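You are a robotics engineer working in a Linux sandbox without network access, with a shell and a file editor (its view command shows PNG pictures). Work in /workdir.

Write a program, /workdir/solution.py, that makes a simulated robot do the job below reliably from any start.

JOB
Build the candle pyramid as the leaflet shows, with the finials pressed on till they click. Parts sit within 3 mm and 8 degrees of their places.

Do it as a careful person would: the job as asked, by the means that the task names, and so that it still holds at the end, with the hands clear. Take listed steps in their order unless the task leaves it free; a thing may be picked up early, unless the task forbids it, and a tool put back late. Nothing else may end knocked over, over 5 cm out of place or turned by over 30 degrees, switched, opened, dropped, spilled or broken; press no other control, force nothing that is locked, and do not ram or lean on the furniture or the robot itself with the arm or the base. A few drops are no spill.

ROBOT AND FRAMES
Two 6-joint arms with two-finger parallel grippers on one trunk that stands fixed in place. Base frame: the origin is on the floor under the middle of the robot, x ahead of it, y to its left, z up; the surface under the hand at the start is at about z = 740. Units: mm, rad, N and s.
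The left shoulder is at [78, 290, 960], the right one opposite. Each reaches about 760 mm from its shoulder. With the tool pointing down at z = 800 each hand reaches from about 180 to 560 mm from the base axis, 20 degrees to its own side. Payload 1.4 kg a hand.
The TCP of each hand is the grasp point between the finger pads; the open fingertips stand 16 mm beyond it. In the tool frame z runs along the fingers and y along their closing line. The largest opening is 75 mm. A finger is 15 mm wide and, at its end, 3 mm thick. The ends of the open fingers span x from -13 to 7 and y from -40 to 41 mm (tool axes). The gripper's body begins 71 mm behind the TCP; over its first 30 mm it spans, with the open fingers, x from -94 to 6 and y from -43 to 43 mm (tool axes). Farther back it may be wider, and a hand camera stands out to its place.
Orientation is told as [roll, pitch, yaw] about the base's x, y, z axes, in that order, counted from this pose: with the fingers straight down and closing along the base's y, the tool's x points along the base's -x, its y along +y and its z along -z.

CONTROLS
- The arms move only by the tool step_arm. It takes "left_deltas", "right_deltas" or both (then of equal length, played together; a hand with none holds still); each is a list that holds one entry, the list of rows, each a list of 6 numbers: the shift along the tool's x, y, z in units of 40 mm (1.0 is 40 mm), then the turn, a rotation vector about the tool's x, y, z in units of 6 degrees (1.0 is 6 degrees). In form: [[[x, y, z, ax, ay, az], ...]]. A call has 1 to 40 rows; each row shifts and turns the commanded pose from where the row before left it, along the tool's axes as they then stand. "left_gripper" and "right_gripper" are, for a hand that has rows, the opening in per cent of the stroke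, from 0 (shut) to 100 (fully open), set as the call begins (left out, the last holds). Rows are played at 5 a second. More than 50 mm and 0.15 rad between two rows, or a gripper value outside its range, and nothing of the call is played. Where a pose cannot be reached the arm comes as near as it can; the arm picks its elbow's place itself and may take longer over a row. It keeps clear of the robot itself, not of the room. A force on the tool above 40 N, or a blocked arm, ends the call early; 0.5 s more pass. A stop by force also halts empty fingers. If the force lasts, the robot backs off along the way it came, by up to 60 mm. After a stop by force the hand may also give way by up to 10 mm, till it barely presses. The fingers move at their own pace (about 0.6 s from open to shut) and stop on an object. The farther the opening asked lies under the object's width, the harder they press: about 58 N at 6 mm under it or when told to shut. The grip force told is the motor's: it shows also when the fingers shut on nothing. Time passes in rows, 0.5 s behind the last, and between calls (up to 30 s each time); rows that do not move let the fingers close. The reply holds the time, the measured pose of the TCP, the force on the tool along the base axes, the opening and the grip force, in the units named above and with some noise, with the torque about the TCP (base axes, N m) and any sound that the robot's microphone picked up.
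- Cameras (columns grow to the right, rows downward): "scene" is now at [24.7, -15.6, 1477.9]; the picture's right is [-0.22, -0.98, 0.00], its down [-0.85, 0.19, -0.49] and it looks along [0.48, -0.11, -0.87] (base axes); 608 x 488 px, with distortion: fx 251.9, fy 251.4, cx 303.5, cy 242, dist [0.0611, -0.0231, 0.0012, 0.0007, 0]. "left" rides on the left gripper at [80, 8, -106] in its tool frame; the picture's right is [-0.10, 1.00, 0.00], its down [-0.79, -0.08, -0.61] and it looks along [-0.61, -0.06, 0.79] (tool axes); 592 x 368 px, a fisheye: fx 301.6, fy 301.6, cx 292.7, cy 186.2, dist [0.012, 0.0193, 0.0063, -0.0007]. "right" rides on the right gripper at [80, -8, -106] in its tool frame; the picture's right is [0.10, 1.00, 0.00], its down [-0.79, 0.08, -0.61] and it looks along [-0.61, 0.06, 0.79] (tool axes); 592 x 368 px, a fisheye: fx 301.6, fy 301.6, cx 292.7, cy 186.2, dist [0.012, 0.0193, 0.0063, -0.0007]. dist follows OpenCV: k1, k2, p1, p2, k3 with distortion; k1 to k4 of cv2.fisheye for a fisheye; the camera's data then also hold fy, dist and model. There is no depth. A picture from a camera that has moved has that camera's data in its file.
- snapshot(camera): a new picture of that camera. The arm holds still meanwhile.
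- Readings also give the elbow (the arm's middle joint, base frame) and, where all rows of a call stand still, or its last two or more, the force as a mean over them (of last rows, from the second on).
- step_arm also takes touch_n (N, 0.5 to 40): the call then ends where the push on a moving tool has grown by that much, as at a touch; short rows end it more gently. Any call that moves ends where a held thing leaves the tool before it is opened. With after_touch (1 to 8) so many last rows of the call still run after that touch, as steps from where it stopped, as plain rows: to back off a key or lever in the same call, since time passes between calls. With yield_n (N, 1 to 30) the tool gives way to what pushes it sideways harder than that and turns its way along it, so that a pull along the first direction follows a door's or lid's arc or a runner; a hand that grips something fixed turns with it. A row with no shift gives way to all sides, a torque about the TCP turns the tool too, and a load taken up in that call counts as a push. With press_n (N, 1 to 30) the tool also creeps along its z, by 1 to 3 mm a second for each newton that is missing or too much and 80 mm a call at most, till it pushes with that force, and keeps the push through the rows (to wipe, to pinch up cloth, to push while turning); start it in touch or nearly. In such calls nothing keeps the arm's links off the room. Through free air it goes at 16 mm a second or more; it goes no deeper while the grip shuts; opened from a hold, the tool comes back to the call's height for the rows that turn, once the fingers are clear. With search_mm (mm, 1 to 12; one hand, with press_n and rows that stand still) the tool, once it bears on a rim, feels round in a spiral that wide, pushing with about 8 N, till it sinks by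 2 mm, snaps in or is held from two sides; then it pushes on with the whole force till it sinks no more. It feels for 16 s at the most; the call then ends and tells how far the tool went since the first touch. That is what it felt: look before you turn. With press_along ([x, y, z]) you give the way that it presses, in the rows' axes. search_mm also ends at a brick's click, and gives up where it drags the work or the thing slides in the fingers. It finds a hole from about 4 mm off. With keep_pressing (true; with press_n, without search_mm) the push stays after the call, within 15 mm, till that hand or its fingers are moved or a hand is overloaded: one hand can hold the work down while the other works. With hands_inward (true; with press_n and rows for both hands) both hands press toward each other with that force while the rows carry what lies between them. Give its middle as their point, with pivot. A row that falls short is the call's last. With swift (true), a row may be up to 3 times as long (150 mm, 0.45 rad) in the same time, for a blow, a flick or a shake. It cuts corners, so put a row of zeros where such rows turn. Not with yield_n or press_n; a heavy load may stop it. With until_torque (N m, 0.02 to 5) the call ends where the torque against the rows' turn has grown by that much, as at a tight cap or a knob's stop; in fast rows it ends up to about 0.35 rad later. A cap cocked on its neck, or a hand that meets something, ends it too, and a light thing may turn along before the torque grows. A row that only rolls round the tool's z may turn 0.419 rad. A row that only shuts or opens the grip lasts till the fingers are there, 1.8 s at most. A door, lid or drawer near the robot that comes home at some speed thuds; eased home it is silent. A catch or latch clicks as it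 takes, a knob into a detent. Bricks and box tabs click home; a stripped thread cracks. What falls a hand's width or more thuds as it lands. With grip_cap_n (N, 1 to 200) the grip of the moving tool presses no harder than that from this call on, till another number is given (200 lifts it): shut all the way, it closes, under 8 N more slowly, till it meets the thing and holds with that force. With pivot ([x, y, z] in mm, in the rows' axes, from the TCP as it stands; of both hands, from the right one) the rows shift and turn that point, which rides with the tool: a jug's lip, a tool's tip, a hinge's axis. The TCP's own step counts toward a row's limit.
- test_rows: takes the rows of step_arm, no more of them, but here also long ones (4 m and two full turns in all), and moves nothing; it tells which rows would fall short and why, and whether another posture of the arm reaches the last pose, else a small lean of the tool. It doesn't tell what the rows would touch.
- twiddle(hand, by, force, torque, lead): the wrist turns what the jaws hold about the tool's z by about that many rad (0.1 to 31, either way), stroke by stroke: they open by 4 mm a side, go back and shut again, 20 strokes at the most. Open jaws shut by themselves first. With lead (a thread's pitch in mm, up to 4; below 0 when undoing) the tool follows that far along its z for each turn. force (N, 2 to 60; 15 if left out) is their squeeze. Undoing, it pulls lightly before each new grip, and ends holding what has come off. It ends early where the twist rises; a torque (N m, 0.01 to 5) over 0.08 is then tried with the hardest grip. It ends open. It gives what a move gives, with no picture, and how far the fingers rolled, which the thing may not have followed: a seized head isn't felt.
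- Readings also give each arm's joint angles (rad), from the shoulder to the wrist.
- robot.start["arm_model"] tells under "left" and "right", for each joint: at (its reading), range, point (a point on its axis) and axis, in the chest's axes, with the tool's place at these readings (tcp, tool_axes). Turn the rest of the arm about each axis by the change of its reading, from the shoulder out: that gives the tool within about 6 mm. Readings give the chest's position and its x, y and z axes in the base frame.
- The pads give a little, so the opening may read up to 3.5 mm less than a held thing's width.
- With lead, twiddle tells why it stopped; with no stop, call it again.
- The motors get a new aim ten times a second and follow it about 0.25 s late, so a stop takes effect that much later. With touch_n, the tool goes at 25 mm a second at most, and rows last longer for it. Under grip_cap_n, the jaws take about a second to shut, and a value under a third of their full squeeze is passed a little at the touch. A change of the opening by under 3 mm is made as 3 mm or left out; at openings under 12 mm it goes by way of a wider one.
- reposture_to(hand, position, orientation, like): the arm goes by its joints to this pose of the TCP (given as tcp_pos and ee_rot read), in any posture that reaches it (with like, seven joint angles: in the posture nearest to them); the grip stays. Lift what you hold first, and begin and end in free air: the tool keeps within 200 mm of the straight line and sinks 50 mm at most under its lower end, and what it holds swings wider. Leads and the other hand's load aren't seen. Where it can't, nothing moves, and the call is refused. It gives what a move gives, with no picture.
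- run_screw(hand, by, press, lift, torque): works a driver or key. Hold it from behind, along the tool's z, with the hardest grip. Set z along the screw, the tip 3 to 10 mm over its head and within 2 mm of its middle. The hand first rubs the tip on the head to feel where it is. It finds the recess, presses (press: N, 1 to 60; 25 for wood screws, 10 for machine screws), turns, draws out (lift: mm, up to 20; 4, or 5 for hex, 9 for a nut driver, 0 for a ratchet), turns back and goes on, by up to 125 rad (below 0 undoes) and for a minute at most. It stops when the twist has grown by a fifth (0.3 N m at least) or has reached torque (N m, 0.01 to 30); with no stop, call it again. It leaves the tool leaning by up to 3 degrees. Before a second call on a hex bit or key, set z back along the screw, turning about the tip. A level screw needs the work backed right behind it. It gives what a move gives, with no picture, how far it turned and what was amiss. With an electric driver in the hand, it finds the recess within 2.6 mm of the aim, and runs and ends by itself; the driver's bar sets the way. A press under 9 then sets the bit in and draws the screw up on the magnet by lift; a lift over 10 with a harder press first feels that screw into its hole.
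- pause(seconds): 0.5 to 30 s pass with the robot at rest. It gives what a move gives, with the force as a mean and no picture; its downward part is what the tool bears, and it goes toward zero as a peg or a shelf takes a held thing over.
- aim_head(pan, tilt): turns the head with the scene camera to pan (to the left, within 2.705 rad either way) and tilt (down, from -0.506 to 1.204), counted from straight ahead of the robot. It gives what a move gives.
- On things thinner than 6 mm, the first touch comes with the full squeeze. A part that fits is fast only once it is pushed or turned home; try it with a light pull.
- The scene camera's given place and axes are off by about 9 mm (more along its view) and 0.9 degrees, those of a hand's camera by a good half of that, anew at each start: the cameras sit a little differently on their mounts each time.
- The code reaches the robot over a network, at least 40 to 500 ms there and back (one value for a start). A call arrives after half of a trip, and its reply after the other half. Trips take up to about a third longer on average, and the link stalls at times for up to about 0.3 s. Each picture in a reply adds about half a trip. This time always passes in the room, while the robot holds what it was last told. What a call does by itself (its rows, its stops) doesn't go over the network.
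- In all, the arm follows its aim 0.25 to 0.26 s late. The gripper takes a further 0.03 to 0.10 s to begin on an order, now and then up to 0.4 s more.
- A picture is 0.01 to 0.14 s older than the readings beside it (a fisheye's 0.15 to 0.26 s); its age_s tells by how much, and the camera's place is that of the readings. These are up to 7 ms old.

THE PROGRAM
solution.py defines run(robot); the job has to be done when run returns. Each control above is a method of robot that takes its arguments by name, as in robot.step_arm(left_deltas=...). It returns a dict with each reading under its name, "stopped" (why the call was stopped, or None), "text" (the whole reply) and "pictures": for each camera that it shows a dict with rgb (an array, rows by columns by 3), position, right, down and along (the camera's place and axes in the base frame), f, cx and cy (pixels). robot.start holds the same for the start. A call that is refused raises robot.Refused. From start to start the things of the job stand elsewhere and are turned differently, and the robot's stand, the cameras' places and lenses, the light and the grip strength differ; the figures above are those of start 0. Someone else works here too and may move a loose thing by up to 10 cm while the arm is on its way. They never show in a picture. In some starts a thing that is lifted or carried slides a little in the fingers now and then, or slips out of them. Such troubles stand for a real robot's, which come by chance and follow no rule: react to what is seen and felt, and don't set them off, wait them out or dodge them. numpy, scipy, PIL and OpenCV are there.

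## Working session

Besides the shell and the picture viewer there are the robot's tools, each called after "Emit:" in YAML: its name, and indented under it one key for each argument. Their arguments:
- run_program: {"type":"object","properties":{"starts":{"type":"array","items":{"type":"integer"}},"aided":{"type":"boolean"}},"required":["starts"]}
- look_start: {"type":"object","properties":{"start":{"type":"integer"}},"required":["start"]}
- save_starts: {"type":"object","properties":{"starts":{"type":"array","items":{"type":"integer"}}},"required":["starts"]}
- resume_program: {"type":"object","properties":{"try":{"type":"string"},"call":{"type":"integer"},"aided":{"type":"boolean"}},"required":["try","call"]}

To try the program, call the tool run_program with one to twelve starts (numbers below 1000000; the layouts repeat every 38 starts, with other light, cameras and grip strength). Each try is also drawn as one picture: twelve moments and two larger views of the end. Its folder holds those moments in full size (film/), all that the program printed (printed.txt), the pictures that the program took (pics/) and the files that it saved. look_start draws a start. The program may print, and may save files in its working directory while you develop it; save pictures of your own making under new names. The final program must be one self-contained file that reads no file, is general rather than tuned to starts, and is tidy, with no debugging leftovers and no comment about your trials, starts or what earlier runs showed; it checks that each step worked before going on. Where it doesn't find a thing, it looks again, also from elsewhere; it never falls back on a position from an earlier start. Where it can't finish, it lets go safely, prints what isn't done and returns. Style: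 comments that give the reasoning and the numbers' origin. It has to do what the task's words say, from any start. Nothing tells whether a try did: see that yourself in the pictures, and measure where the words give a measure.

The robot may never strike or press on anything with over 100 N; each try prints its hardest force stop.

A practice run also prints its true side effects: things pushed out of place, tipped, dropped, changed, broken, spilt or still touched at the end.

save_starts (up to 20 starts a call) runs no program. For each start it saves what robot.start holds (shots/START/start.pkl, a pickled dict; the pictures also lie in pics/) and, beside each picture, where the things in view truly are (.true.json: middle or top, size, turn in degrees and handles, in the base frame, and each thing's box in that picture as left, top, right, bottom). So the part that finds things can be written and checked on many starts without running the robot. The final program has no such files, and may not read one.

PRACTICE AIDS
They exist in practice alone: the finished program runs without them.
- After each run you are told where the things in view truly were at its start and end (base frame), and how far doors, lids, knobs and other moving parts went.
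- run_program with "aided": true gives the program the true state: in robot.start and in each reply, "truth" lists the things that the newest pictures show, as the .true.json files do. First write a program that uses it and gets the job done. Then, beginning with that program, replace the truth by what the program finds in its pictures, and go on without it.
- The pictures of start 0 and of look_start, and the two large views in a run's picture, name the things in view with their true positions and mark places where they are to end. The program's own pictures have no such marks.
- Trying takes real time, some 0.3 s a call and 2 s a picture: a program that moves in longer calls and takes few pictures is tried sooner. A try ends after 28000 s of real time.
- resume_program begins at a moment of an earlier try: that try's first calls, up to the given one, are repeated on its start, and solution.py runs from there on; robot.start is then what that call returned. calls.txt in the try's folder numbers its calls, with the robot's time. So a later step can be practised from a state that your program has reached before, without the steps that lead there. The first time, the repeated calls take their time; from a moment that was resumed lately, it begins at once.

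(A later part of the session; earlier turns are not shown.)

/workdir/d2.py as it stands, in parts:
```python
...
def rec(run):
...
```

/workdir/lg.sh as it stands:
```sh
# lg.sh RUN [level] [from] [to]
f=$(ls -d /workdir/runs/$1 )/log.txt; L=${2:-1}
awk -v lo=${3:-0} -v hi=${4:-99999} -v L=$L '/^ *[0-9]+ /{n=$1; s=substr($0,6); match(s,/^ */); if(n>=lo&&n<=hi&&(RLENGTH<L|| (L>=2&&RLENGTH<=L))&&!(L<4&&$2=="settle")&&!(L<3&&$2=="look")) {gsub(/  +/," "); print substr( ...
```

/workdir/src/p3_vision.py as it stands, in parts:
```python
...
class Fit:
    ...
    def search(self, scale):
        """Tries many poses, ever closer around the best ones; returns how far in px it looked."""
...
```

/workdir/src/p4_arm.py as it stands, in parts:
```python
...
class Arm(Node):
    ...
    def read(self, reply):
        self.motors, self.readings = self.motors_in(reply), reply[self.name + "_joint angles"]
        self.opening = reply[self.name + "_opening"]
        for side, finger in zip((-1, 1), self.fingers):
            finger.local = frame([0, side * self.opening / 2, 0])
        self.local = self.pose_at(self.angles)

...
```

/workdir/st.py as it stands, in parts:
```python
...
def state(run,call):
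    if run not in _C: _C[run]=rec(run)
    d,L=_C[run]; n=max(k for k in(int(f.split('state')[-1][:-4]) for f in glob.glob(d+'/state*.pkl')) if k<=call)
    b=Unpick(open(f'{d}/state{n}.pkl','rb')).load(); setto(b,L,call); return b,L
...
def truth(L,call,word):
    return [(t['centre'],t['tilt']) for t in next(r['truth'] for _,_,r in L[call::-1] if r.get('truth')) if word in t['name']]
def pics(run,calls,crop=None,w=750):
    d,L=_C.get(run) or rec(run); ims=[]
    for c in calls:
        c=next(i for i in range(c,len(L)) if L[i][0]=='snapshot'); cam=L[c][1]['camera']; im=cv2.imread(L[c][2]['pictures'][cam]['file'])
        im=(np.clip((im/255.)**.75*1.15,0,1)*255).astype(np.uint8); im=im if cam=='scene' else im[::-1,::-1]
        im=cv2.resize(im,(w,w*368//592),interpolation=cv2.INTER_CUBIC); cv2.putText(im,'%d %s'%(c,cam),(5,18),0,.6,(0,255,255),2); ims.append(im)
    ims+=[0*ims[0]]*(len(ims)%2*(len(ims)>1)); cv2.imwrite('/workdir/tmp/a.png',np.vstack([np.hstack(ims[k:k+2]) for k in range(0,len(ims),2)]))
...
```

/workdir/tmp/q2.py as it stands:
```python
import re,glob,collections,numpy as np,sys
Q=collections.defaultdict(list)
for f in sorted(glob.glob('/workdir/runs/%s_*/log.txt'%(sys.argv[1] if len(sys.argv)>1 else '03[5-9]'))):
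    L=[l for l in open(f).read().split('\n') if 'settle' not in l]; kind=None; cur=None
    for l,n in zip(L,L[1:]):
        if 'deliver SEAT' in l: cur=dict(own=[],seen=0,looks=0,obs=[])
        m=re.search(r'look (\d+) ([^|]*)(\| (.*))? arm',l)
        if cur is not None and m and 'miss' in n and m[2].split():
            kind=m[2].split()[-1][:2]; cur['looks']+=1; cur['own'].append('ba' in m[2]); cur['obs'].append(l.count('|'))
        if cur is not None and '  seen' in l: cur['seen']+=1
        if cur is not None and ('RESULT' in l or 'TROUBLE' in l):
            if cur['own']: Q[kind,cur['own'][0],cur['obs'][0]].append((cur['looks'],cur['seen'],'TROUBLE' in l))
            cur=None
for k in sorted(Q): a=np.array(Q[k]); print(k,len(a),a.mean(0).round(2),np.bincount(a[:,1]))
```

View /workdir/tmp/a.png

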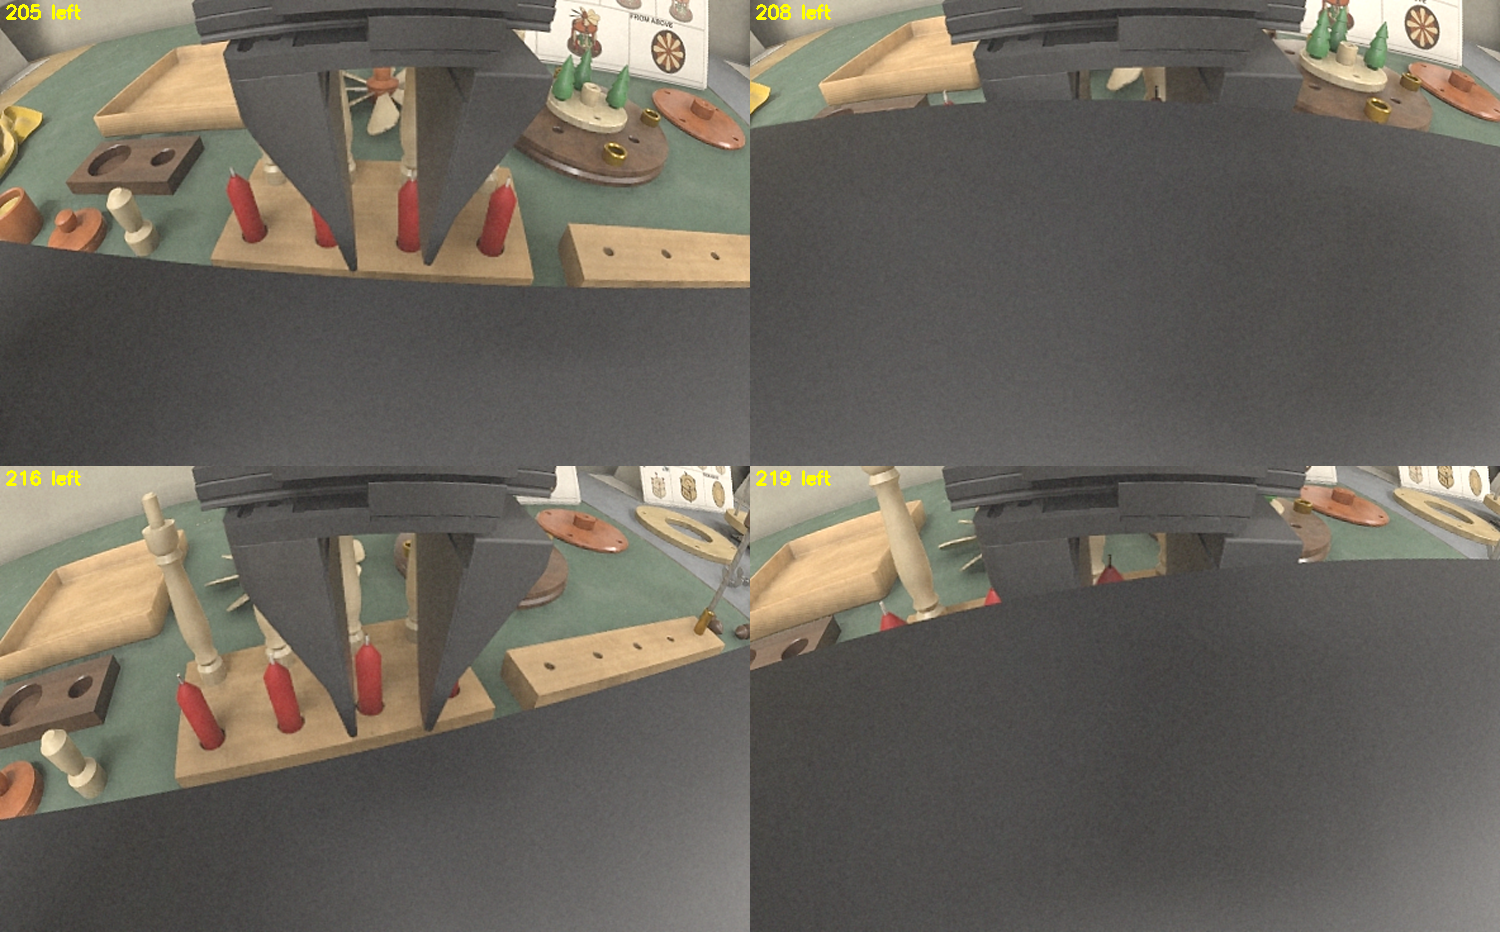

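```bash
cd /workdir && for r in runs/044_start*; do echo -n "$r: "; grep "SPIN" $r/log.txt | tr '\n' ';'; echo; done; grep -n "TROUBLE\|HEARD" runs/044_start*/log.txt | grep -v "start86" | grep -v "HEARD click None\|HEARD snap None" | sed 's/runs.044_start//; s/.log.txt:[0-9]*:/ /' | cut -c1-150
```

```text
runs/044_start100:  267 SPIN -1.21;
runs/044_start104:  390 SPIN 4.74; 406 SPIN 1.54;
runs/044_start107:  329 SPIN 2.68;
runs/044_start110:  278 SPIN -1.09;
runs/044_start75:  388 SPIN -6.97; 406 SPIN -4.00; 422 SPIN 4.17;
runs/044_start76:  320 SPIN 5.17; 339 SPIN -8.89; 355 SPIN 0.57;
runs/044_start79:  292 SPIN 3.67; 308 SPIN -1.94;
runs/044_start83:  726 SPIN 7.50; 748 SPIN 0.82;
runs/044_start84:  389 SPIN 3.97; 407 SPIN 4.82; 425 SPIN 4.80;
runs/044_start86: 
runs/044_start90:  318 SPIN -3.73; 335 SPIN 2.02;
runs/044_start98:  282 SPIN 1.53;
104  225 TROUBLE the tree lies otherwise than it seemed
110  975 TROUBLE the finial is not where it was expected
75  118 TROUBLE the fingers shut to 18 mm on the finial
75  164 TROUBLE the finial lies otherwise than it seemed
75  520 TROUBLE the pillar is not where it was seen
75 1090 TROUBLE the finial lies otherwise than it seemed
76 1056  HEARD None stopped in row 7 (left hand): the held thing left the tool; the commanded pose is now the measured one
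76 1056 TROUBLE the left arm stopped: stopped in row 7 (left hand): the held thing left the tool; the commanded pose is now the measured one
76 1058 TROUBLE2 the vane wheel has left the fingers
76 1087  HEARD None stopped in row 9 (left hand): the held thing left the tool; the commanded pose is now the measured one
76 1087 TROUBLE the left arm stopped: stopped in row 9 (left hand): the held thing left the tool; the commanded pose is now the measured one
76 1090 TROUBLE2 the vane wheel has left the fingers
79  686  HEARD None None row 4: the arm would meet the robot's body; short by 3.0 mm and 0.017 rad)
83  547 TROUBLE the tree lies otherwise than it seemed
83  582 TROUBLE the tree is not where it was seen
84  102 TROUBLE the fingers shut to 17 mm on the finial
84  106 TROUBLE the finial lies otherwise than it seemed
84  322  HEARD None None row 2: the arm would meet the robot's body; short by 5.0 mm and 0.017 rad)
84  322 TROUBLE the right arm stopped: a row fell short
84 1042 TROUBLE the finial is not where it was seen
84 1182  HEARD snap stopped in row 4 (right hand): the arm was blocked (hand on something outside); the commanded pose is now the measured one
84 1183  HEARD pop None
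98  758 TROUBLE the finial is not where it was seen
98  876  HEARD None stopped in row 6 (right hand): the held thing left the tool; the commanded pose is now the measured one
98  876 TROUBLE the right arm stopped: stopped in row 6 (right hand): the held thing left the tool; the commanded pose is now the measured one
98  879 TROUBLE2 the finial has left the fingers
```

```bash
cd /workdir && python tmp/q2.py 044; grep -h CHECKPOINT runs/044_start{75,83,104}/log.txt | grep "vane"
```

```text
('ca', True, 1) 44 [1.55 1.05 0.  ] [ 0 42  2]
('cr', False, 2) 1 [1. 1. 0.] [0 1]
('cr', True, 1) 9 [1.56 1.   0.  ] [0 9]
('cr', True, 2) 1 [2. 1. 0.] [0 1]
('fa', False, 2) 9 [4.56 2.22 0.  ] [0 0 7 2]
('fa', True, 1) 2 [4. 2. 0.] [0 0 2]
('fi', True, 1) 43 [1.3 1.  0. ] [ 0 43]
('pi', False, 2) 8 [2.38 1.   0.  ] [0 8]
('pi', True, 1) 37 [1.62 1.11 0.  ] [ 0 33  4]
('tr', True, 1) 43 [1.79 1.12 0.  ] [ 0 40  2  0  1]
('tr', True, 2) 4 [3.   1.25 0.  ] [0 3 1]
('tu', True, 1) 12 [1.58 1.08 0.  ] [ 0 11  1]
('va', False, 2) 1 [1. 1. 0.] [0 1]
('va', True, 1) 10 [1.5 1.  0. ] [ 0 10]
1322 CHECKPOINT vane wheel t=2743 cpu=815 mem=354
1553 CHECKPOINT vane wheel t=3415 cpu=784 mem=367
1143 CHECKPOINT vane wheel t=2303 cpu=251 mem=361
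```

```bash
cd /workdir && bash lg.sh 044_start84 4 1160 1200 | cut -c1-170; cat > tmp/x3.py <<'E'
exec(open('/workdir/st.py').read())
import glob
for f in sorted(glob.glob('/workdir/runs/04[14]_start*')):
    run=f.split('/')[-1]; d,L=rec(run); last=None; out=[]
    marks=[(int(l.split()[0]),l.split()[2][:2]) for l in open(f+'/log.txt') if 'CHECKPOINT' in l]
    for i,(n,k,r) in enumerate(L):
        T={t['name']:t for t in r.get('truth') or []}
        if 'pyramid base' in T and 'maple turntable' in T and T['maple turntable']['centre'][2]>770:
            key=[k for k in T['pyramid base'] if 'turn' in k or 'yaw' in k][0]
            s=(T['maple turntable'][key]-T['pyramid base'][key]+45)%90-45
            ph=next((m for c,m in marks if c>=i),'end')
            if (last is None or abs(s-last)>=2 or (ph=='pi' and lph!='pi')): out.append('%d%s:%d'%(i,ph,s)); last=s
            lph=ph
    print(run,' '.join(o for o in out if 'tu' not in o and 'tr' not in o))
E
python tmp/x3.py
```

```text
1161 pin right [-0.83 0.19 2.48 -0.49 0.09 -0.26] None
1163 settle 1 [-0.92 0.13 1.82] [-0.06 -0.5 0.2 ]
1165 settle 1 [-1.03 0.05 -0.04] [-0.02 -0.89 -0.08]
1165 observer [-174.79 46.84 38.46] 0.46 405 148
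1168 look 162 lo75 va92 ba60 cr62 pi70 fi79 | ba56 cr28 pi75 fi78 arm [2.2 4.7 1.9]
1169 settle 1 [-1.28 0.25 -0.03] [ 0.07 -0.05 -0.7 ]
1170 settle 0 [-0.26 0.21 -1.55] [ 0.01 0.14 -0.24]
1172 look 163 lo86 va91 ba62 cr65 pi73 fi66 | ba56 cr29 pi70 fi87 arm [0.1 0.3 0.5]
1172 miss [ 0.33 -0.5 ] h 7.35 [ 0.1 0.31 -0. ]
1173 dipped [-1.53 -0.68 -5.4 ]
1175 look 164 lo87 va89 ba62 cr60 pi69 fi63 | ba60 cr27 pi85 fi76 arm [-0. 0.5 0.2]
1175 seen [-0.44 -0.34 -6.28]
1176 push 4 [-0.89 -0.84 0.17]
1177 push 8 [-1.38 -1.04 -0.72]
1178 push 12 [-1.7 -0.88 -1.56]
1179 push 16 [-2.18 -1.2 -2.27]
1180 push 20 [-3.43 -1.62 -4.09]
1181 push 24 [-3.86 -3.04 -7.13]
1182 HEARD snap stopped in row 4 (right hand): the arm was blocked (hand on something outside); the commanded pose is now the measured one
1183 HEARD pop None
1188 look 165 lo88 va91 ba61 cr62 pi65 fi60 | ba55 cr30 pi57 fi56 arm [ 0.6 -0.8 -0.9]
1188 RESULT [ 0.13 -0.12 0.54] 0.70
1188 fallen tr42 tr42 tr42 tr42 pi42 pi42 pi56 pi42 ca42 ca42 ca42 ca42
1189 CHECKPOINT finial t=2529 cpu=597 mem=355
1189 FETCH finial for [470.17 -45.5 880.01] cost 16.89
1189 pick [652.52 77.8 748.41] tilt 95 left 7.67 [ 0.72 -0.26 -0.64]
1191 pin right [-1.36 -0.05 1.27 -3.33 -0.55 1.6 ] None
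1194 look 166 fi61 arm [-1. -2. -3.]
1200 settle 6 [ 1.02 -0.73 0.87] [-0.18 0.48 -0.18]
041_start11 627pi:-1
041_start24 329ra:-3 330ra:-1 413pi:-1
041_start30 272pi:0
041_start33 399pi:2
041_start37 
041_start44 256pi:0
041_start46 447pi:-3
041_start48 
041_start55 255pi:-2
041_start57 283pi:5 293pi:3 318pi:5
041_start63 304pi:2
041_start77 288pi:1
044_start100 399pi:1
044_start104 391pi:-5 402pi:-2 539pi:-7
044_start107 330pi:-2
044_start110 279pi:2
044_start75 389pi:7 401pi:9 402pi:5 418pi:-4 609pi:-4
044_start76 321pi:-5 335pi:9 351pi:0
044_start79 293pi:-4 303pi:-2 304pi:2
044_start83 727pi:-8 744pi:-1
044_start84 420ra:-6 437ra:-4 513pi:-4 601pi:-4
044_start86 
044_start90 319pi:4 331pi:-2
044_start98 283pi:-2
```

```bash
cd /workdir && bash lg.sh 044_start104 4 515 556 | cut -c1-150; bash lg.sh 044_start76 4 1040 1125 | cut -c1-150; cat > tmp/x1.py <<'E'
exec(open('/workdir/st.py').read())
run='044_start84'; b,L=state(run,1180)
for c in range(1175,1187):
    R=L[c][2]
    if L[c][0]!='snapshot': print(c,R.get('right_tcp_pos'),R.get('right_ee_rot'),R.get('right_wrist_force'),R.get('right_opening'),(np.array(L[c][1]['right_deltas'][0]).sum(0)*np.repeat([40,6],3)).round(1))
print(L[1182][2]['text'][:400]); print(truth(L,1175,'finial'),truth(L,1182,'finial'),truth(L,1183,'finial'),truth(L,1188,'finial'),sep='\n')
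E
python tmp/x1.py
```

```text
 515 opening 16.60 18 [75.53 0.48 94.29]
 517 look 81 va87 pi83 arm [ 0.3 0.6 -0.4]
 517 deliver SEAT [ 516.41 -125.46 818.23] 0.85 [ 0.58 0.23 -0.78]
 522 settle 3 [-0.41 1.43 1.88] [-0.09 0.25 -0.24]
 524 settle 1 [ 1.33 0.86 -0.08] [ 0.4 1. -0.14]
 524 observer [-237.19 136.94 58.22] 0.27 299 141
 527 settle 2 [ 0.26 -0.05 -0.17] [ 0.09 0.3 -0.19]
 530 look 82 va88 ba78 pi87 | cr70 ba71 pi79 arm [-1.1 0.2 -0.8]
 530 settle 0 [0.67 1.13 0. ] [-0.09 1.29 -0.33]
 532 settle 1 [-0.06 0.37 -0.39] [ 0. 0.03 -0.32]
 534 look 83 va86 ba75 pi86 | cr71 ba71 pi75 arm [-0.2 -0.1 -0.1]
 534 miss [-0.01 -0.46] h 5.65 [ 0.1 -0.15 -0. ]
 535 dipped [-0.68 -0.53 -1.96]
 536 dipped [-0.53 -1.02 -2.04]
 538 look 84 va82 ba74 pi87 | cr71 ba71 pi76 arm [-0.1 0.2 -0.2]
 538 seen [-0.66 -0.68 -1.89]
 539 push 3 [-2.06 6.83 9.4 ]
 540 push 6 [-3.31 6.4 7.77]
 541 push 9 [-4.47 7.35 6.63]
 547 settle 4 [-0.01 0.14 1.21] [-0.42 -0.16 0.77]
 549 look 85 va85 ba71 pi86 | cr70 ba71 pi75 arm [ 0. -0.6 0.3]
 549 observer [-376.43 100.86 181.73] 0.10 297 133
 552 look 86 va85 ba72 pi87 | cr73 va84 ba76 pi79 | cr70 ba71 pi76 arm [-0.2 0.4 0.2]
 552 miss [0.47 0. ] h 3.90 [ 0.05 -0.17 0. ]
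 553 dipped [-0.45 -0.5 -2.31]
 555 look 87 va83 ba71 pi85 | cr72 va84 ba76 pi86 arm [-0.2 0. 0.2]
 555 seen [ 0.01 0.04 -2.39]
 556 push 3 [-18.13 -8.69 0.61]
1041 look 168 va87 ba67 cr62 fa65 | ba60 cr66 fa65 arm [-0.1 0. -0.2]
1041 RESULT [ 0.52 0.05 -0.18] 0.16
1041 fallen tr42 tr42 tr42 tr42 pi42 pi42 pi42 pi42 ca42 ca42 ca42 ca42
1042 CHECKPOINT fan shaft t=2067 cpu=377 mem=348
1042 FETCH vane wheel for [527.65 -58.11 918.04] cost 2.22
1042 pick [604.19 164.64 761.69] tilt 0 left 1.08 [ 0.81 -0.13 -0.58]
1044 pin right [-0.01 0.02 -0.04 0.13 -0.02 0.02] None
1047 look 169 va75 arm [-1.3 0.4 -2.2]
1049 settle 2 [ 0.82 0.39 -1.1 ] [-0.16 -0.21 0.45]
1051 look 170 ba66 va68 arm [ 0.2 0.1 -0.1]
1052 settle 1 [-0.11 0.41 0.18] [ 0.14 -0.27 0.37]
1052 at grasp [ 0.11 -0.41 -0.18]
1053 opening 16.30 18 [32.25 0.17 29.12]
1055 look 171 ba66 va65 arm [ 0.2 -0.2 0. ]
1055 deliver SEAT [528.25 -58.74 941.63] 0.92 [ 0.69 -0.45 -0.57]
1056 HEARD None stopped in row 7 (left hand): the held thing left the tool; the commanded pose is now the measured one
1056 TROUBLE the left arm stopped: stopped in row 7 (left hand): the held thing left the tool; the commanded pose is now the measured one
1057 pin left [-0.63 0.34 -0.05 0.2 0.08 -0.15] None
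1058 TROUBLE2 the vane wheel has left the fingers
1079 spin 0.06 [ 0 -3 -3 -3]
1079 fallen tr50 tr79 tr85 tr86 pi79 pi85 pi80 pi79 ca96 ca95 ca97 ca97
1079 find vane wheel 0.86/0.47@[605, 171, 763] 0.17/0.25@[364, 396, 763]
1079 FETCH vane wheel for [528.27 -58.66 918.62] cost 2.23
1079 pick [605.44 170.74 762.83] tilt 0 left 1.08 [ 0.8 -0.17 -0.58]
1081 look 172 ba66 va79 arm [-1.9 -1. -2.5]
1082 settle 1 [ 0.2 0.76 -0.7 ] [-0.12 -0.12 -0.16]
1084 look 173 ba69 va67 arm [ 0.1 0.5 -0.1]
1085 settle 1 [-0.27 0.39 -0.81] [-0.09 -0.49 -0.12]
1085 at grasp [ 0.27 -0.39 0.81]
1086 opening 16.30 18 [33.37 0.43 29.4 ]
1087 HEARD None stopped in row 9 (left hand): the held thing left the tool; the commanded pose is now the measured one
1087 TROUBLE the left arm stopped: stopped in row 9 (left hand): the held thing left the tool; the commanded pose is now the measured one
1089 pin left [ 0.22 0.17 0. -0.04 0.77 0.04] None
1090 TROUBLE2 the vane wheel has left the fingers
1113 spin -179.73 [ 0 0 -2 -2]
1113 fallen tr73 tr76 tr75 tr62 pi81 pi85 pi82 pi79 ca96 ca95 ca97 ca97
1113 find vane wheel 0.90/0.53@[604, 174, 763] 0.19/0.24@[364, 392, 763]
1113 FETCH vane wheel for [528.12 -59.35 918.82] cost 3.07
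1113 pick [604.38 174.15 762.89] tilt 0 left 1.66 [ 0.61 0.55 -0.58]
1115 look 174 va83 arm [-3.3 1. -2.3]
1116 settle 1 [ 0.07 -0.29 -1.31] [-0.19 -0.34 -0.02]
1118 look 175 va70 arm [ 0.3 0.5 -0. ]
1120 settle 2 [ 0.25 -0.27 0.99] [ 0.45 0.07 -0.69]
1120 at grasp [-0.25 0.27 -0.99]
1121 opening 16.30 18 [31.66 -0.68 28.89]
1123 look 176 va70 arm [0. 0. 0.]
1123 deliver SEAT [528.19 -59.46 941.82] 0.92 [ 0.68 -0.46 -0.57]
1176 [510.8, -135.8, 892.1] [-0.267, 1.106, -1.858] [-3.2, 1.0, 7.0] 16.6 [-41.1  -6.3  14.6   1.7  -5.9   4.9]
1177 [510.3, -135.9, 891.3] [-0.267, 1.101, -1.857] [0.2, 0.6, 12.1] 16.6 [-27.2  -4.9  11.7   1.4  -4.7   2.9]
1178 [510.1, -135.6, 890.4] [-0.265, 1.099, -1.855] [1.8, 1.0, 16.2] 16.6 [-22.4  -4.2  10.2   1.2  -4.4   2.2]
1179 [509.4, -136.0, 889.8] [-0.269, 1.096, -1.857] [-3.9, 1.3, 20.2] 16.6 [-21.6  -4.3  11.2   1.3  -4.3   2. ]
1180 [508.2, -136.4, 888.0] [-0.279, 1.093, -1.867] [-2.8, 1.5, 23.6] 16.6 [-21.1  -4.   11.3   1.2  -4.3   1.7]
1181 [508.1, -137.7, 885.0] [-0.295, 1.092, -1.885] [4.9, -0.2, 26.9] 16.6 [-21.1  -4.6  12.5   1.4  -4.2   1.7]
1182 [513.8, -141.6, 888.8] [-0.236, 1.113, -1.843] [1.6, -0.3, 0.7] 16.6 [-21.4  -3.5  13.5   1.4  -4.    1.7]
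1183 [514.3, -140.1, 892.4] [-0.23, 1.131, -1.836] [3.7, -0.8, 0.1] 16.6 [ 4.9 -0.2 -0.  -0.1  0.7 -1.3]
1184 [513.6, -138.4, 892.8] [-0.23, 1.133, -1.833] [6.9, -2.9, 0.0] 16.6 [ 3.9  0.  -0.2 -0.   0.9 -0.5]
1185 [513.7, -138.5, 893.2] [-0.232, 1.136, -1.834] [2.7, -1.8, 0.3] 25.6 [0. 0. 0. 0. 0. 0.]
1186 [509.2, -136.4, 919.0] [-0.278, 1.131, -1.871] [-0.9, 0.4, -0.6] 25.6 [ 29.1  -3.8 -11.    0.2   0.3   0. ]
time_s: 2513.4
left_tcp_pos: [452.1, -77.7, 954.0]
left_ee_rot: [0.035, -1.103, 0.122]
left_wrist_force: [-0.1, -0.9, 1.0]
left_ft_torque: [-0.06, 0.02, 0.0]
left_opening: 74.6
left_finger_force: 0.1
left_joint angles: [0.984, 0.668, 0.0, 1.307, 0.478, 2.522, 0.764]
left_elbow: [162.3, 147.0, 1167.0]
right_tcp_pos: [513.8, -141.6, 888.8]
right_ee_rot: [-0.236, 1.113, -1.843]
right_wrist_force: [1.
[]
[]
[]
[]
```

```bash
cd /workdir && grep -c "HEARD.*snap" runs/03[5-9]*/log.txt runs/04*/log.txt | awk -F: '{s+=$2} END{print s}'; grep -B2 -A1 "HEARD.*pop\|HEARD.*blocked" runs/03[5-9]*/log.txt runs/04*/log.txt | sed 's/runs.//; s/.log.txt//; s/  */ /g' | cut -c1-130; grep -h -B1 "HEARD snap" runs/03[5-9]*/log.txt runs/04*/log.txt | grep push | awk '{print $3+4}' | sort -n | uniq -c | tr '\n' ';'
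```

```text
199
035_start25-1068 deliver station [ 492. -256. 755.4] 0.83 [ 0.69 -0.01 -0.73]
035_start25-1079 settle 10 [-1.18 -0.72 -1.07] [-0.32 1.21 0.09]
035_start25:1080 HEARD pop None
035_start25-1082 HEARD None stopped in row 7 (right hand): the force on the tool passed its limit at 65 N (the readings are from a
--
035_start25-1287 push 24 [ -60.4 -36.58 -127.75]
035_start25-1288 push 28 [ -61.5 -37.54 -132.88]
035_start25:1289 HEARD None stopped in row 4 (right hand): the arm was blocked (hand on something outside); the commanded pose is 
035_start25-1295 look 151 lo62 ba47 pi5 | cr7 fi29 arm [ 2.3 -1.8 -1.3]
--
036_start2-1132 push 24 [ -4.66 -4.91 -13.63]
036_start2-1133 push 28 [ -4.99 -4.43 -15.3 ]
036_start2:1134 HEARD None stopped in row 4 (right hand): the arm was blocked (hand on something outside); the commanded pose is n
036_start2-1140 look 171 wi76 va88 ba58 cr75 fi61 | ba61 cr57 pi0 fi55 arm [-0.9 1.3 -0.2]
--
036_start20-1004 HEARD snap None
036_start20-1004 push 24 [ -2.96 -4.39 -12.64]
036_start20:1005 HEARD pop None
036_start20-1010 look 163 va89 lo81 ba54 cr79 pi67 fi69 | lo82 ba61 cr57 pi58 fi43 arm [-0.3 0.2 0.8]
--
036_start9-1089 look 159 fa57 | wi86 ba31 tu49 cr15 fa8 arm [0. 0. 0.]
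036_start9-1093 settle 4 [-1.58 -0.29 -1.78] [-0.06 -0.34 0.25]
036_start9:1096 HEARD pop, pop, thud None
036_start9-1108 settle 13 [-1.69 -0.86 -1.66] [0.18 0.29 0.43]
--
038_start21-1011 push 24 [ -4.93 2.36 -10.08]
038_start21-1012 push 28 [ -5.44 3.07 -12.96]
038_start21:1013 HEARD None stopped in row 4 (left hand): the arm was blocked (hand on something outside); the commanded pose is n
038_start21-1019 look 163 lo86 ba61 cr62 pi71 fi72 | ba61 cr42 pi73 fi79 arm [-0.4 -0.5 0.1]
--
038_start26- 542 push 16 [-2.73 2.63 1.42]
038_start26- 543 push 20 [-3.31 3.5 0.02]
038_start26: 544 HEARD None stopped in row 4 (left hand): the arm was blocked; the commanded pose is now the measured one
038_start26- 550 look 82 ba72 ca84 | va82 ba79 ca94 arm [ 0.3 -0.4 0.6]
--
038_start33- 752 push 28 [ -3.6 2.17 -18.96]
038_start33- 753 push 32 [ -3.15 3.34 -21.08]
038_start33: 754 HEARD None stopped in row 4 (left hand): the arm was blocked (hand on something outside); the commanded pose is n
038_start33- 760 look 120 lo78 wi85 ba61 cr69 fi72 | ba63 cr65 fi64 arm [-0.5 0.3 -0. ]
--
041_start24- 763 push 12 [ 0.93 -3.78 2.63]
041_start24- 764 push 16 [-0.74 -5.22 -0.7 ]
041_start24: 765 HEARD None stopped in row 4 (right hand): the arm was blocked; the commanded pose is now the measured one
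041_start24- 771 look 109 ba65 ca81 | cr67 ba72 ca72 arm [ 0.2 -0.1 0.3]
--
041_start33- 900 push 8 [-3.2 -3.43 -4.89]
041_start33- 901 push 12 [-3.72 -4.47 -8.22]
041_start33: 902 HEARD snap stopped in row 4 (right hand): the arm was blocked; the commanded pose is now the measured one
041_start33- 908 look 119 ba62 cr63 pi82 fi90 | ba62 cr64 pi71 fi72 arm [-0. 0.1 0.4]
--
041_start33- 987 push 24 [ -6.23 -1.67 -16.96]
041_start33- 988 push 28 [ -6.35 -1.24 -19.86]
041_start33: 989 HEARD None stopped in row 4 (left hand): the arm was blocked (hand on something outside); the commanded pose is n
041_start33- 995 look 126 lo80 ba66 cr71 fi48 | va62 wi81 ba65 cr56 pi50 fi51 arm [-0.3 -1.6 0.5]
--
041_start33-1157 push 8 [-5.54 -4.57 -5.16]
041_start33-1158 push 12 [-9.02 -7.41 -9.31]
041_start33:1159 HEARD snap stopped in row 4 (right hand): the arm was blocked; the commanded pose is now the measured one
041_start33-1165 look 147 ba64 cr55 pi84 fi95 | ba67 cr47 pi78 fi80 arm [-0.4 0.2 0.1]
--
041_start44-1075 HEARD snap None
041_start44-1075 push 20 [-5.01 0.14 -8.89]
041_start44:1076 HEARD pop None
041_start44-1081 look 155 va91 wi95 ba63 cr78 pi71 fi70 | ba60 cr61 pi64 fi67 arm [-0.2 0.6 0.2]
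--
041_start57- 976 push 24 [-2.1 1.93 -7.65]
041_start57- 977 push 28 [ -2.65 1.77 -10.16]
041_start57: 978 HEARD None stopped in row 4 (left hand): the arm was blocked (hand on something outside); the commanded pose is n
041_start57- 984 look 147 lo84 ba59 cr68 pi70 fi78 | ba65 cr51 pi82 fi73 arm [-0.5 0.1 0.8]
--
044_start84-1180 push 20 [-3.43 -1.62 -4.09]
044_start84-1181 push 24 [-3.86 -3.04 -7.13]
044_start84:1182 HEARD snap stopped in row 4 (right hand): the arm was blocked (hand on something outside); the commanded pose is 
044_start84:1183 HEARD pop None
044_start84-1188 look 165 lo88 va91 ba61 cr62 pi65 fi60 | ba55 cr30 pi57 fi56 arm [ 0.6 -0.8 -0.9]
     49 8;     85 12;     57 16;      3 20;      3 24;      1 28;
```

```bash
cd /workdir && cat > tmp/q7.py <<'E'
import re,glob,numpy as np,sys
for f in sorted(glob.glob('/workdir/runs/%s_*/log.txt'%sys.argv[1])):
    L=open(f).read().split('\n'); out=[]; kind=None; cur=None; z=None
    for l in L:
        m=re.search(r'FETCH (\w+)',l)
        if m: kind=m[1]
        if kind!='finial': continue
        m=re.search(r'(deliver SEAT|pick).*\[([^\]]*)\]$',l)
        if m: z=np.array(m[2].split(),float); cur=dict(F=0,s='',h=0,re=m[1]=='pick')
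        m=re.search(r'push (\d+) \[(.*)\]',l)
        if m: cur['F']=int(m[1]); cur['h']=float(m[2].split()[2])
        if 'HEARD' in l and cur: cur['s']+='s'*('snap' in l)+'P'*('pop' in l)+'B'*('blocked' in l)
        m=re.search(r'RESULT \[(.*)\]',l)
        if m and cur: out.append('%s%d%s@%d(%.0f,%.1f)'%('re'*cur['re'],cur['F'],cur['s'],np.degrees(np.arccos(-z[2])),cur['h'],float(m[1].split()[2])))
    if out and (len(sys.argv)>2 or re.search(r'P|B|2\ds',' '.join(out))): print(f.split('/')[-2].replace('_start','/'),' '.join(out))
E
python tmp/q7.py '03[6-9]'; python tmp/q7.py '04[0-3]'; python tmp/q7.py 044 all
```

```text
036/19 8s@34(-1,0.0) 12s@67(-9,0.0) 20s@43(-5,0.0)
036/2 12s@77(-7,0.1) 12s@87(-7,0.1) 8s@66(-4,0.1) 28B@42(-15,1.2) re8s@36(-4,0.1)
036/20 12s@67(-7,0.1) 12s@75(-7,0.0) 12s@66(-6,-0.1) 24sP@31(-13,0.1)
038/21 16s@65(-13,0.0) 8s@42(-4,0.1) 28B@54(-13,1.6) re8s@35(-2,0.0) 8s@65(-5,-0.1)
038/32 12s@76(-5,0.1) 12s@84(-6,-0.0) 16s@85(-7,0.2) 20s@96(-19,0.0)
038/33 16s@76(-12,-0.0) 32B@43(-21,1.9) re8s@34(-5,-0.0) 8s@88(-5,0.1)
041/33 12sB@76(-8,-0.1) 28B@42(-20,1.5) re8s@36(-5,0.0) 12s@86(-12,-0.0) 12sB@86(-9,0.0)
041/44 8s@76(-7,0.0) 8s@76(-6,-0.1) 8s@84(-2,0.3) 20sP@53(-9,0.4)
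041/57 12s@34(-3,0.1) 12s@67(-9,-0.0) 28B@54(-10,1.5) re12s@25(-2,0.0) 16s@75(-10,0.1)
044/100 8s@87(-5,0.0) 12s@95(-6,0.1) 16s@69(-12,0.0) 12s@66(-7,-0.0)
044/104 12s@67(-8,0.0) 12s@75(-10,-0.0) 16s@76(-15,-0.1) 12s@64(-6,-0.0)
044/107 12s@77(-6,0.0) 12s@65(-6,0.0) 12s@85(-6,0.0) 12s@89(-3,0.1)
044/110 16s@67(-9,0.1) 16s@88(-7,0.2) 12s@75(-4,0.0) 24s@65(-13,0.1)
044/75 8s@76(-4,0.0) 12s@85(-9,0.0) 12s@85(-7,0.2) 12s@86(-10,0.1)
044/76 8s@66(-5,0.0) 12s@85(-6,-0.0) 16s@85(-9,0.1) 8s@87(-4,0.2)
044/79 16s@67(-12,0.1) 12s@75(-8,-0.0) 16s@83(-10,-0.1) 12s@74(-8,0.0)
044/83 12s@76(-9,0.0) 8s@86(-7,0.1) 12s@73(-9,-0.0) 16s@75(-12,-0.1)
044/84 12s@65(-9,0.0) 12s@67(-9,-0.0) 24sBP@64(-7,0.5) 12s@38(-6,-0.0)
044/90 12s@67(-8,0.1) 12s@67(-8,0.1) 12s@85(-4,0.1) 16s@74(-11,0.1)
044/98 16s@84(-9,0.0) 8s@96(-4,0.4) 12s@66(-6,0.0) 8s@66(-4,0.1)
```

```bash
cd /workdir && for a in "75 104 180" "75 512 521" "84 90 108" "84 312 326" "83 525 583" "110 950 990"; do set -- $a; echo "== $1"; bash lg.sh 044_start$1 3 $2 $3 | grep -v " pin " | cut -c1-130; done
```

```text
== 75
 105 look 11 tu71 cr75 ba68 arm [-0.6 1.2 1.4]
 105 base now [521.69 34.01 740.17] 121.14
 105 CLEAR finial [666. 65. 748.]
 105 pick [666.2 64.95 748.41] tilt 95 left 19.24 [ 0.62 -0.45 -0.64]
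 111 look 12 cr73 fi76 arm [-0.1 -1. -3. ]
 114 look 13 fi65 arm [-0.3 0.2 -0.8]
 116 at grasp [0.13 0.71 0.48]
 117 opening 18.20 30.80 [ 6.52 12.41 6.69]
 118 TROUBLE the fingers shut to 18 mm on the finial
 120 base move base [-20. 0. 0.] 0.00 37.80 4.17
 120 base move base [-17.32 -10. 0. ] 0.00 35.93 4.18
 120 base move base [-10. -17.32 0. ] 0.00 22.65 4.18
 120 base move base [-10. -17.32 0. ] 14.00 22.28 4.19
 120 CLEAR turntable [ 466. -101. 753.]
 120 pick [ 465.94 -101.02 753.44] tilt 0 right 0.91 [ 0.3 0.15 -0.94]
 124 look 14 cr72 ba66 tu83 arm [-0.8 1.3 -0.3]
 127 look 15 cr70 ba63 tu80 arm [-0.3 -0.6 0. ]
 129 at grasp [ 0.55 -0. 0.3 ]
 130 opening 16.80 18 [ 8.1 0.29 27.58]
 132 look 16 cr74 ba68 tu86 arm [0.4 0.4 0.2]
 132 deliver station [ 452. -124. 753.4] 0.85 [ 0.32 0.11 -0.94]
 139 look 17 cr81 ba73 tu85 arm [-1.1 0.9 -0.1]
 143 base move base [-20. 0. 0.] 0.00 26.87 4.18
 143 base move base [-17.32 -10. 0. ] 0.00 12.15 4.18
 143 base move base [-10. -17.32 0. ] 0.00 11.72 4.18
 143 base move base [-10. -17.32 0. ] 14.00 11.39 4.19
 148 look 18 tu81 lo94 ba68 arm [ 0.9 -1.3 0.5]
 151 look 19 tu81 ba65 arm [ 0.3 -0.1 -0.3]
 152 at grasp [ 0.34 -0.79 0.14]
 153 opening 20.50 20.50 [-59.26 -27.51 63.77]
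 158 look 20 tu84 cr86 ba71 arm [-0.1 -0.2 0.6]
 158 base now [512.57 19.04 740.19] 134.41
 158 CLEAR finial [668. 65. 748.]
 158 pick [667.8 65.32 748.34] tilt 95 left 17.06 [ 0.63 -0.44 -0.64]
 164 look 21 cr68 fi79 arm [ 0.7 1.4 -2.9]
 164 TROUBLE the finial lies otherwise than it seemed
 165 FETCH turntable for [512.8 19.01 763.39] cost 2.01
 165 pick [ 452.16 -125.05 753.48] tilt 0 right 0.99 [ 0.63 0.1 -0.77]
 169 look 22 cr76 ba69 tu75 arm [-1.3 0.6 -0.5]
 171 look 23 cr62 ba65 tu74 arm [-0.2 -0.2 0.3]
 171 at grasp [-0.26 -0.21 0.85]
 172 opening 16.80 18 [14.78 0.02 24.91]
 174 look 24 cr81 ba69 tu81 arm [ 1. -0.1 -0.3]
 174 deliver SEAT [512.17 17.86 776.6 ] 0.89 [ 0.37 0.52 -0.76]
== 75
 513 look 84 cr87 pi85 | lo62 va64 ba61 pi62 arm [-0.3 0.7 0. ]
 513 RESULT [-0.39 -0.2 -0.18] 0.12
 513 fallen tr48 tr52 tr48 tr48 pi85
 515 CHECKPOINT pillar t=1140 cpu=684 mem=354
 515 FETCH pillar for [514.52 75.76 748.19] cost 1.77
 515 pick [399.76 261.26 822.37] tilt 1 left 0.87 [ 0.48 -0.1 -0.87]
 520 look 85 va90 lo98 pi10 arm [-0.3 -0.2 -1.9]
 520 TROUBLE the pillar is not where it was seen
== 84
 94 look 8 ba66 cr63 fi74 arm [-0.8 -1.8 -3. ]
 99 look 9 ba66 fi75 arm [ 0.3 -0.5 -1.4]
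 100 at grasp [-0.5 0.25 0.48]
 101 opening 17.00 30.80 [ -4.02 -13.07 18.13]
 102 TROUBLE the fingers shut to 17 mm on the finial
 104 CLEAR finial [673. 3. 748.]
 104 pick [673.33 2.98 748.24] tilt 95 left 18.93 [ 0.68 -0.36 -0.64]
 106 look 10 cr64 fi21 arm [-0.9 -1.3 -2.9]
 106 TROUBLE the finial lies otherwise than it seemed
 107 FETCH turntable for [531.06 -67.01 763.69] cost 1.90
 107 pick [ 432. -216. 753.4] tilt 0 right 0.94 [ 0.56 0.1 -0.82]
== 84
 313 CHECKPOINT tree t=700 cpu=455 mem=355
 313 FETCH tree for [503.64 -79.67 764.86] cost 4.92
 313 pick [326.81 -81.09 767.17] tilt 0 right 3.50 [ 0.7 0. -0.71]
 319 look 46 lo93 ba75 tr87 arm [0.9 1.8 2.3]
 322 HEARD None None row 2: the arm would meet the robot's body; short by 5.0 mm and 0.017 rad)
 322 TROUBLE the right arm stopped: a row fell short
 325 FETCH tree for [503.08 -80. 764.39] cost 7.90
 325 pick [326.19 -81.77 767.25] tilt 0 right 4.01 [ 0.55 -0.32 -0.77]
== 83
 529 look 82 lo47 cr62 ba56 tu67 tr62 | va33 lo71 ba43 tu50 tr54 | va64 cr80 ba60 tu59 tr40 arm [-0.2 -0.4 0.5]
 529 miss [-0.38 0.7 ] h 4.88 [ 0.51 0.11 -0. ]
 532 look 83 lo48 cr67 ba56 tu67 tr62 | lo70 va34 ba43 tu49 tr50 arm [ 0.2 -0.4 -0. ]
 532 miss [-0.43 0.34] h 5.70 [ 0.41 0.29 -0. ]
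 533 dipped [-1.59 1.04 -3.55]
 535 look 84 lo44 ba59 tu66 tr66 | lo69 va29 ba43 tu49 tr52 arm [-0.5 -0.3 0.4]
 535 seen [-0.36 0.28 -3.63]
 540 look 85 lo67 cr78 ba65 tu73 tr74 | lo72 va33 ba43 tu49 tr52 arm [ 0.4 0.3 -0.1]
 540 RESULT [-0.35 -0.17 0.25] 1.11
 540 fallen tr74 tr60 tr74
 542 CHECKPOINT tree t=1327 cpu=633 mem=367
 542 FETCH tree for [561.96 -49.29 765.03] cost 21.62
 542 pick [555.09 -86.3 779.27] tilt 66 right 7.07 [ 0.34 0.23 -0.91]
 547 look 86 ba60 tr49 arm [-1.7 -1.7 1.1]
 547 TROUBLE the tree lies otherwise than it seemed
 548 FETCH tree for [561.86 -49.47 764.78] cost 27.41
 548 pick [536.27 -84.39 772.58] tilt 119 right 5.88 [ 0.26 0.27 -0.93]
 551 look 87 ba60 cr71 tr48 arm [-2. -1.2 1. ]
 556 look 88 ba55 cr73 tr49 arm [-0.2 0.2 0.2]
 561 at grasp [-0.61 -0.56 -1.14]
 562 opening 20.10 21 [17.25 -6.72 -4.82]
 564 look 89 ba63 cr71 tr51 arm [-1.9 -0.5 0.6]
 564 deliver station [ 484. -300. 749.28] 5.74 [ 0.06 -0.48 -0.87]
 570 look 90 cr67 tr44 arm [-1.2 2.1 1.6]
 578 FETCH tree for [560.5 -49.84 764.66] cost 10.73
 578 pick [ 484. -300. 749.28] tilt 101 right 1.94 [ 0. 0.52 -0.86]
 582 look 91 cr79 tr0 arm [-0.5 2.7 3.4]
 582 TROUBLE the tree is not where it was seen
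== 110
 950 look 147 lo95 arm [-0.2 0.3 -0.2]
 950 base now [297.61 -44.23 740.14] -0.60
 950 FETCH finial for [406.82 -19.56 880.33] cost 10.00
 950 pick [ 208.16 -132.81 748.47] tilt 95 right 7.71 [-0.13 0.48 -0.87]
 958 look 148 lo92 fi54 arm [ 0.2 -2.9 1.3]
 961 look 149 lo93 fi38 arm [-0.6 -0. -0.5]
 972 at grasp [1.2 0.56 1.89]
 973 opening 16.80 18.00 [ 5.56 10.54 16.05]
 975 look 150 lo93 fi30 arm [0.3 0.2 0. ]
 975 TROUBLE the finial is not where it was expected
 978 deliver SEAT [406.97 -19.59 895.73] 5.55 [ 0.21 0.88 -0.42]
 983 observer [-155.62 155.62 46.78] 0.50 780 181
 986 look 151 va64 wi91 ba66 cr48 pi79 fi77 | ba63 cr46 pi62 fi58 arm [ 0.3 -0.9 0.4]
```

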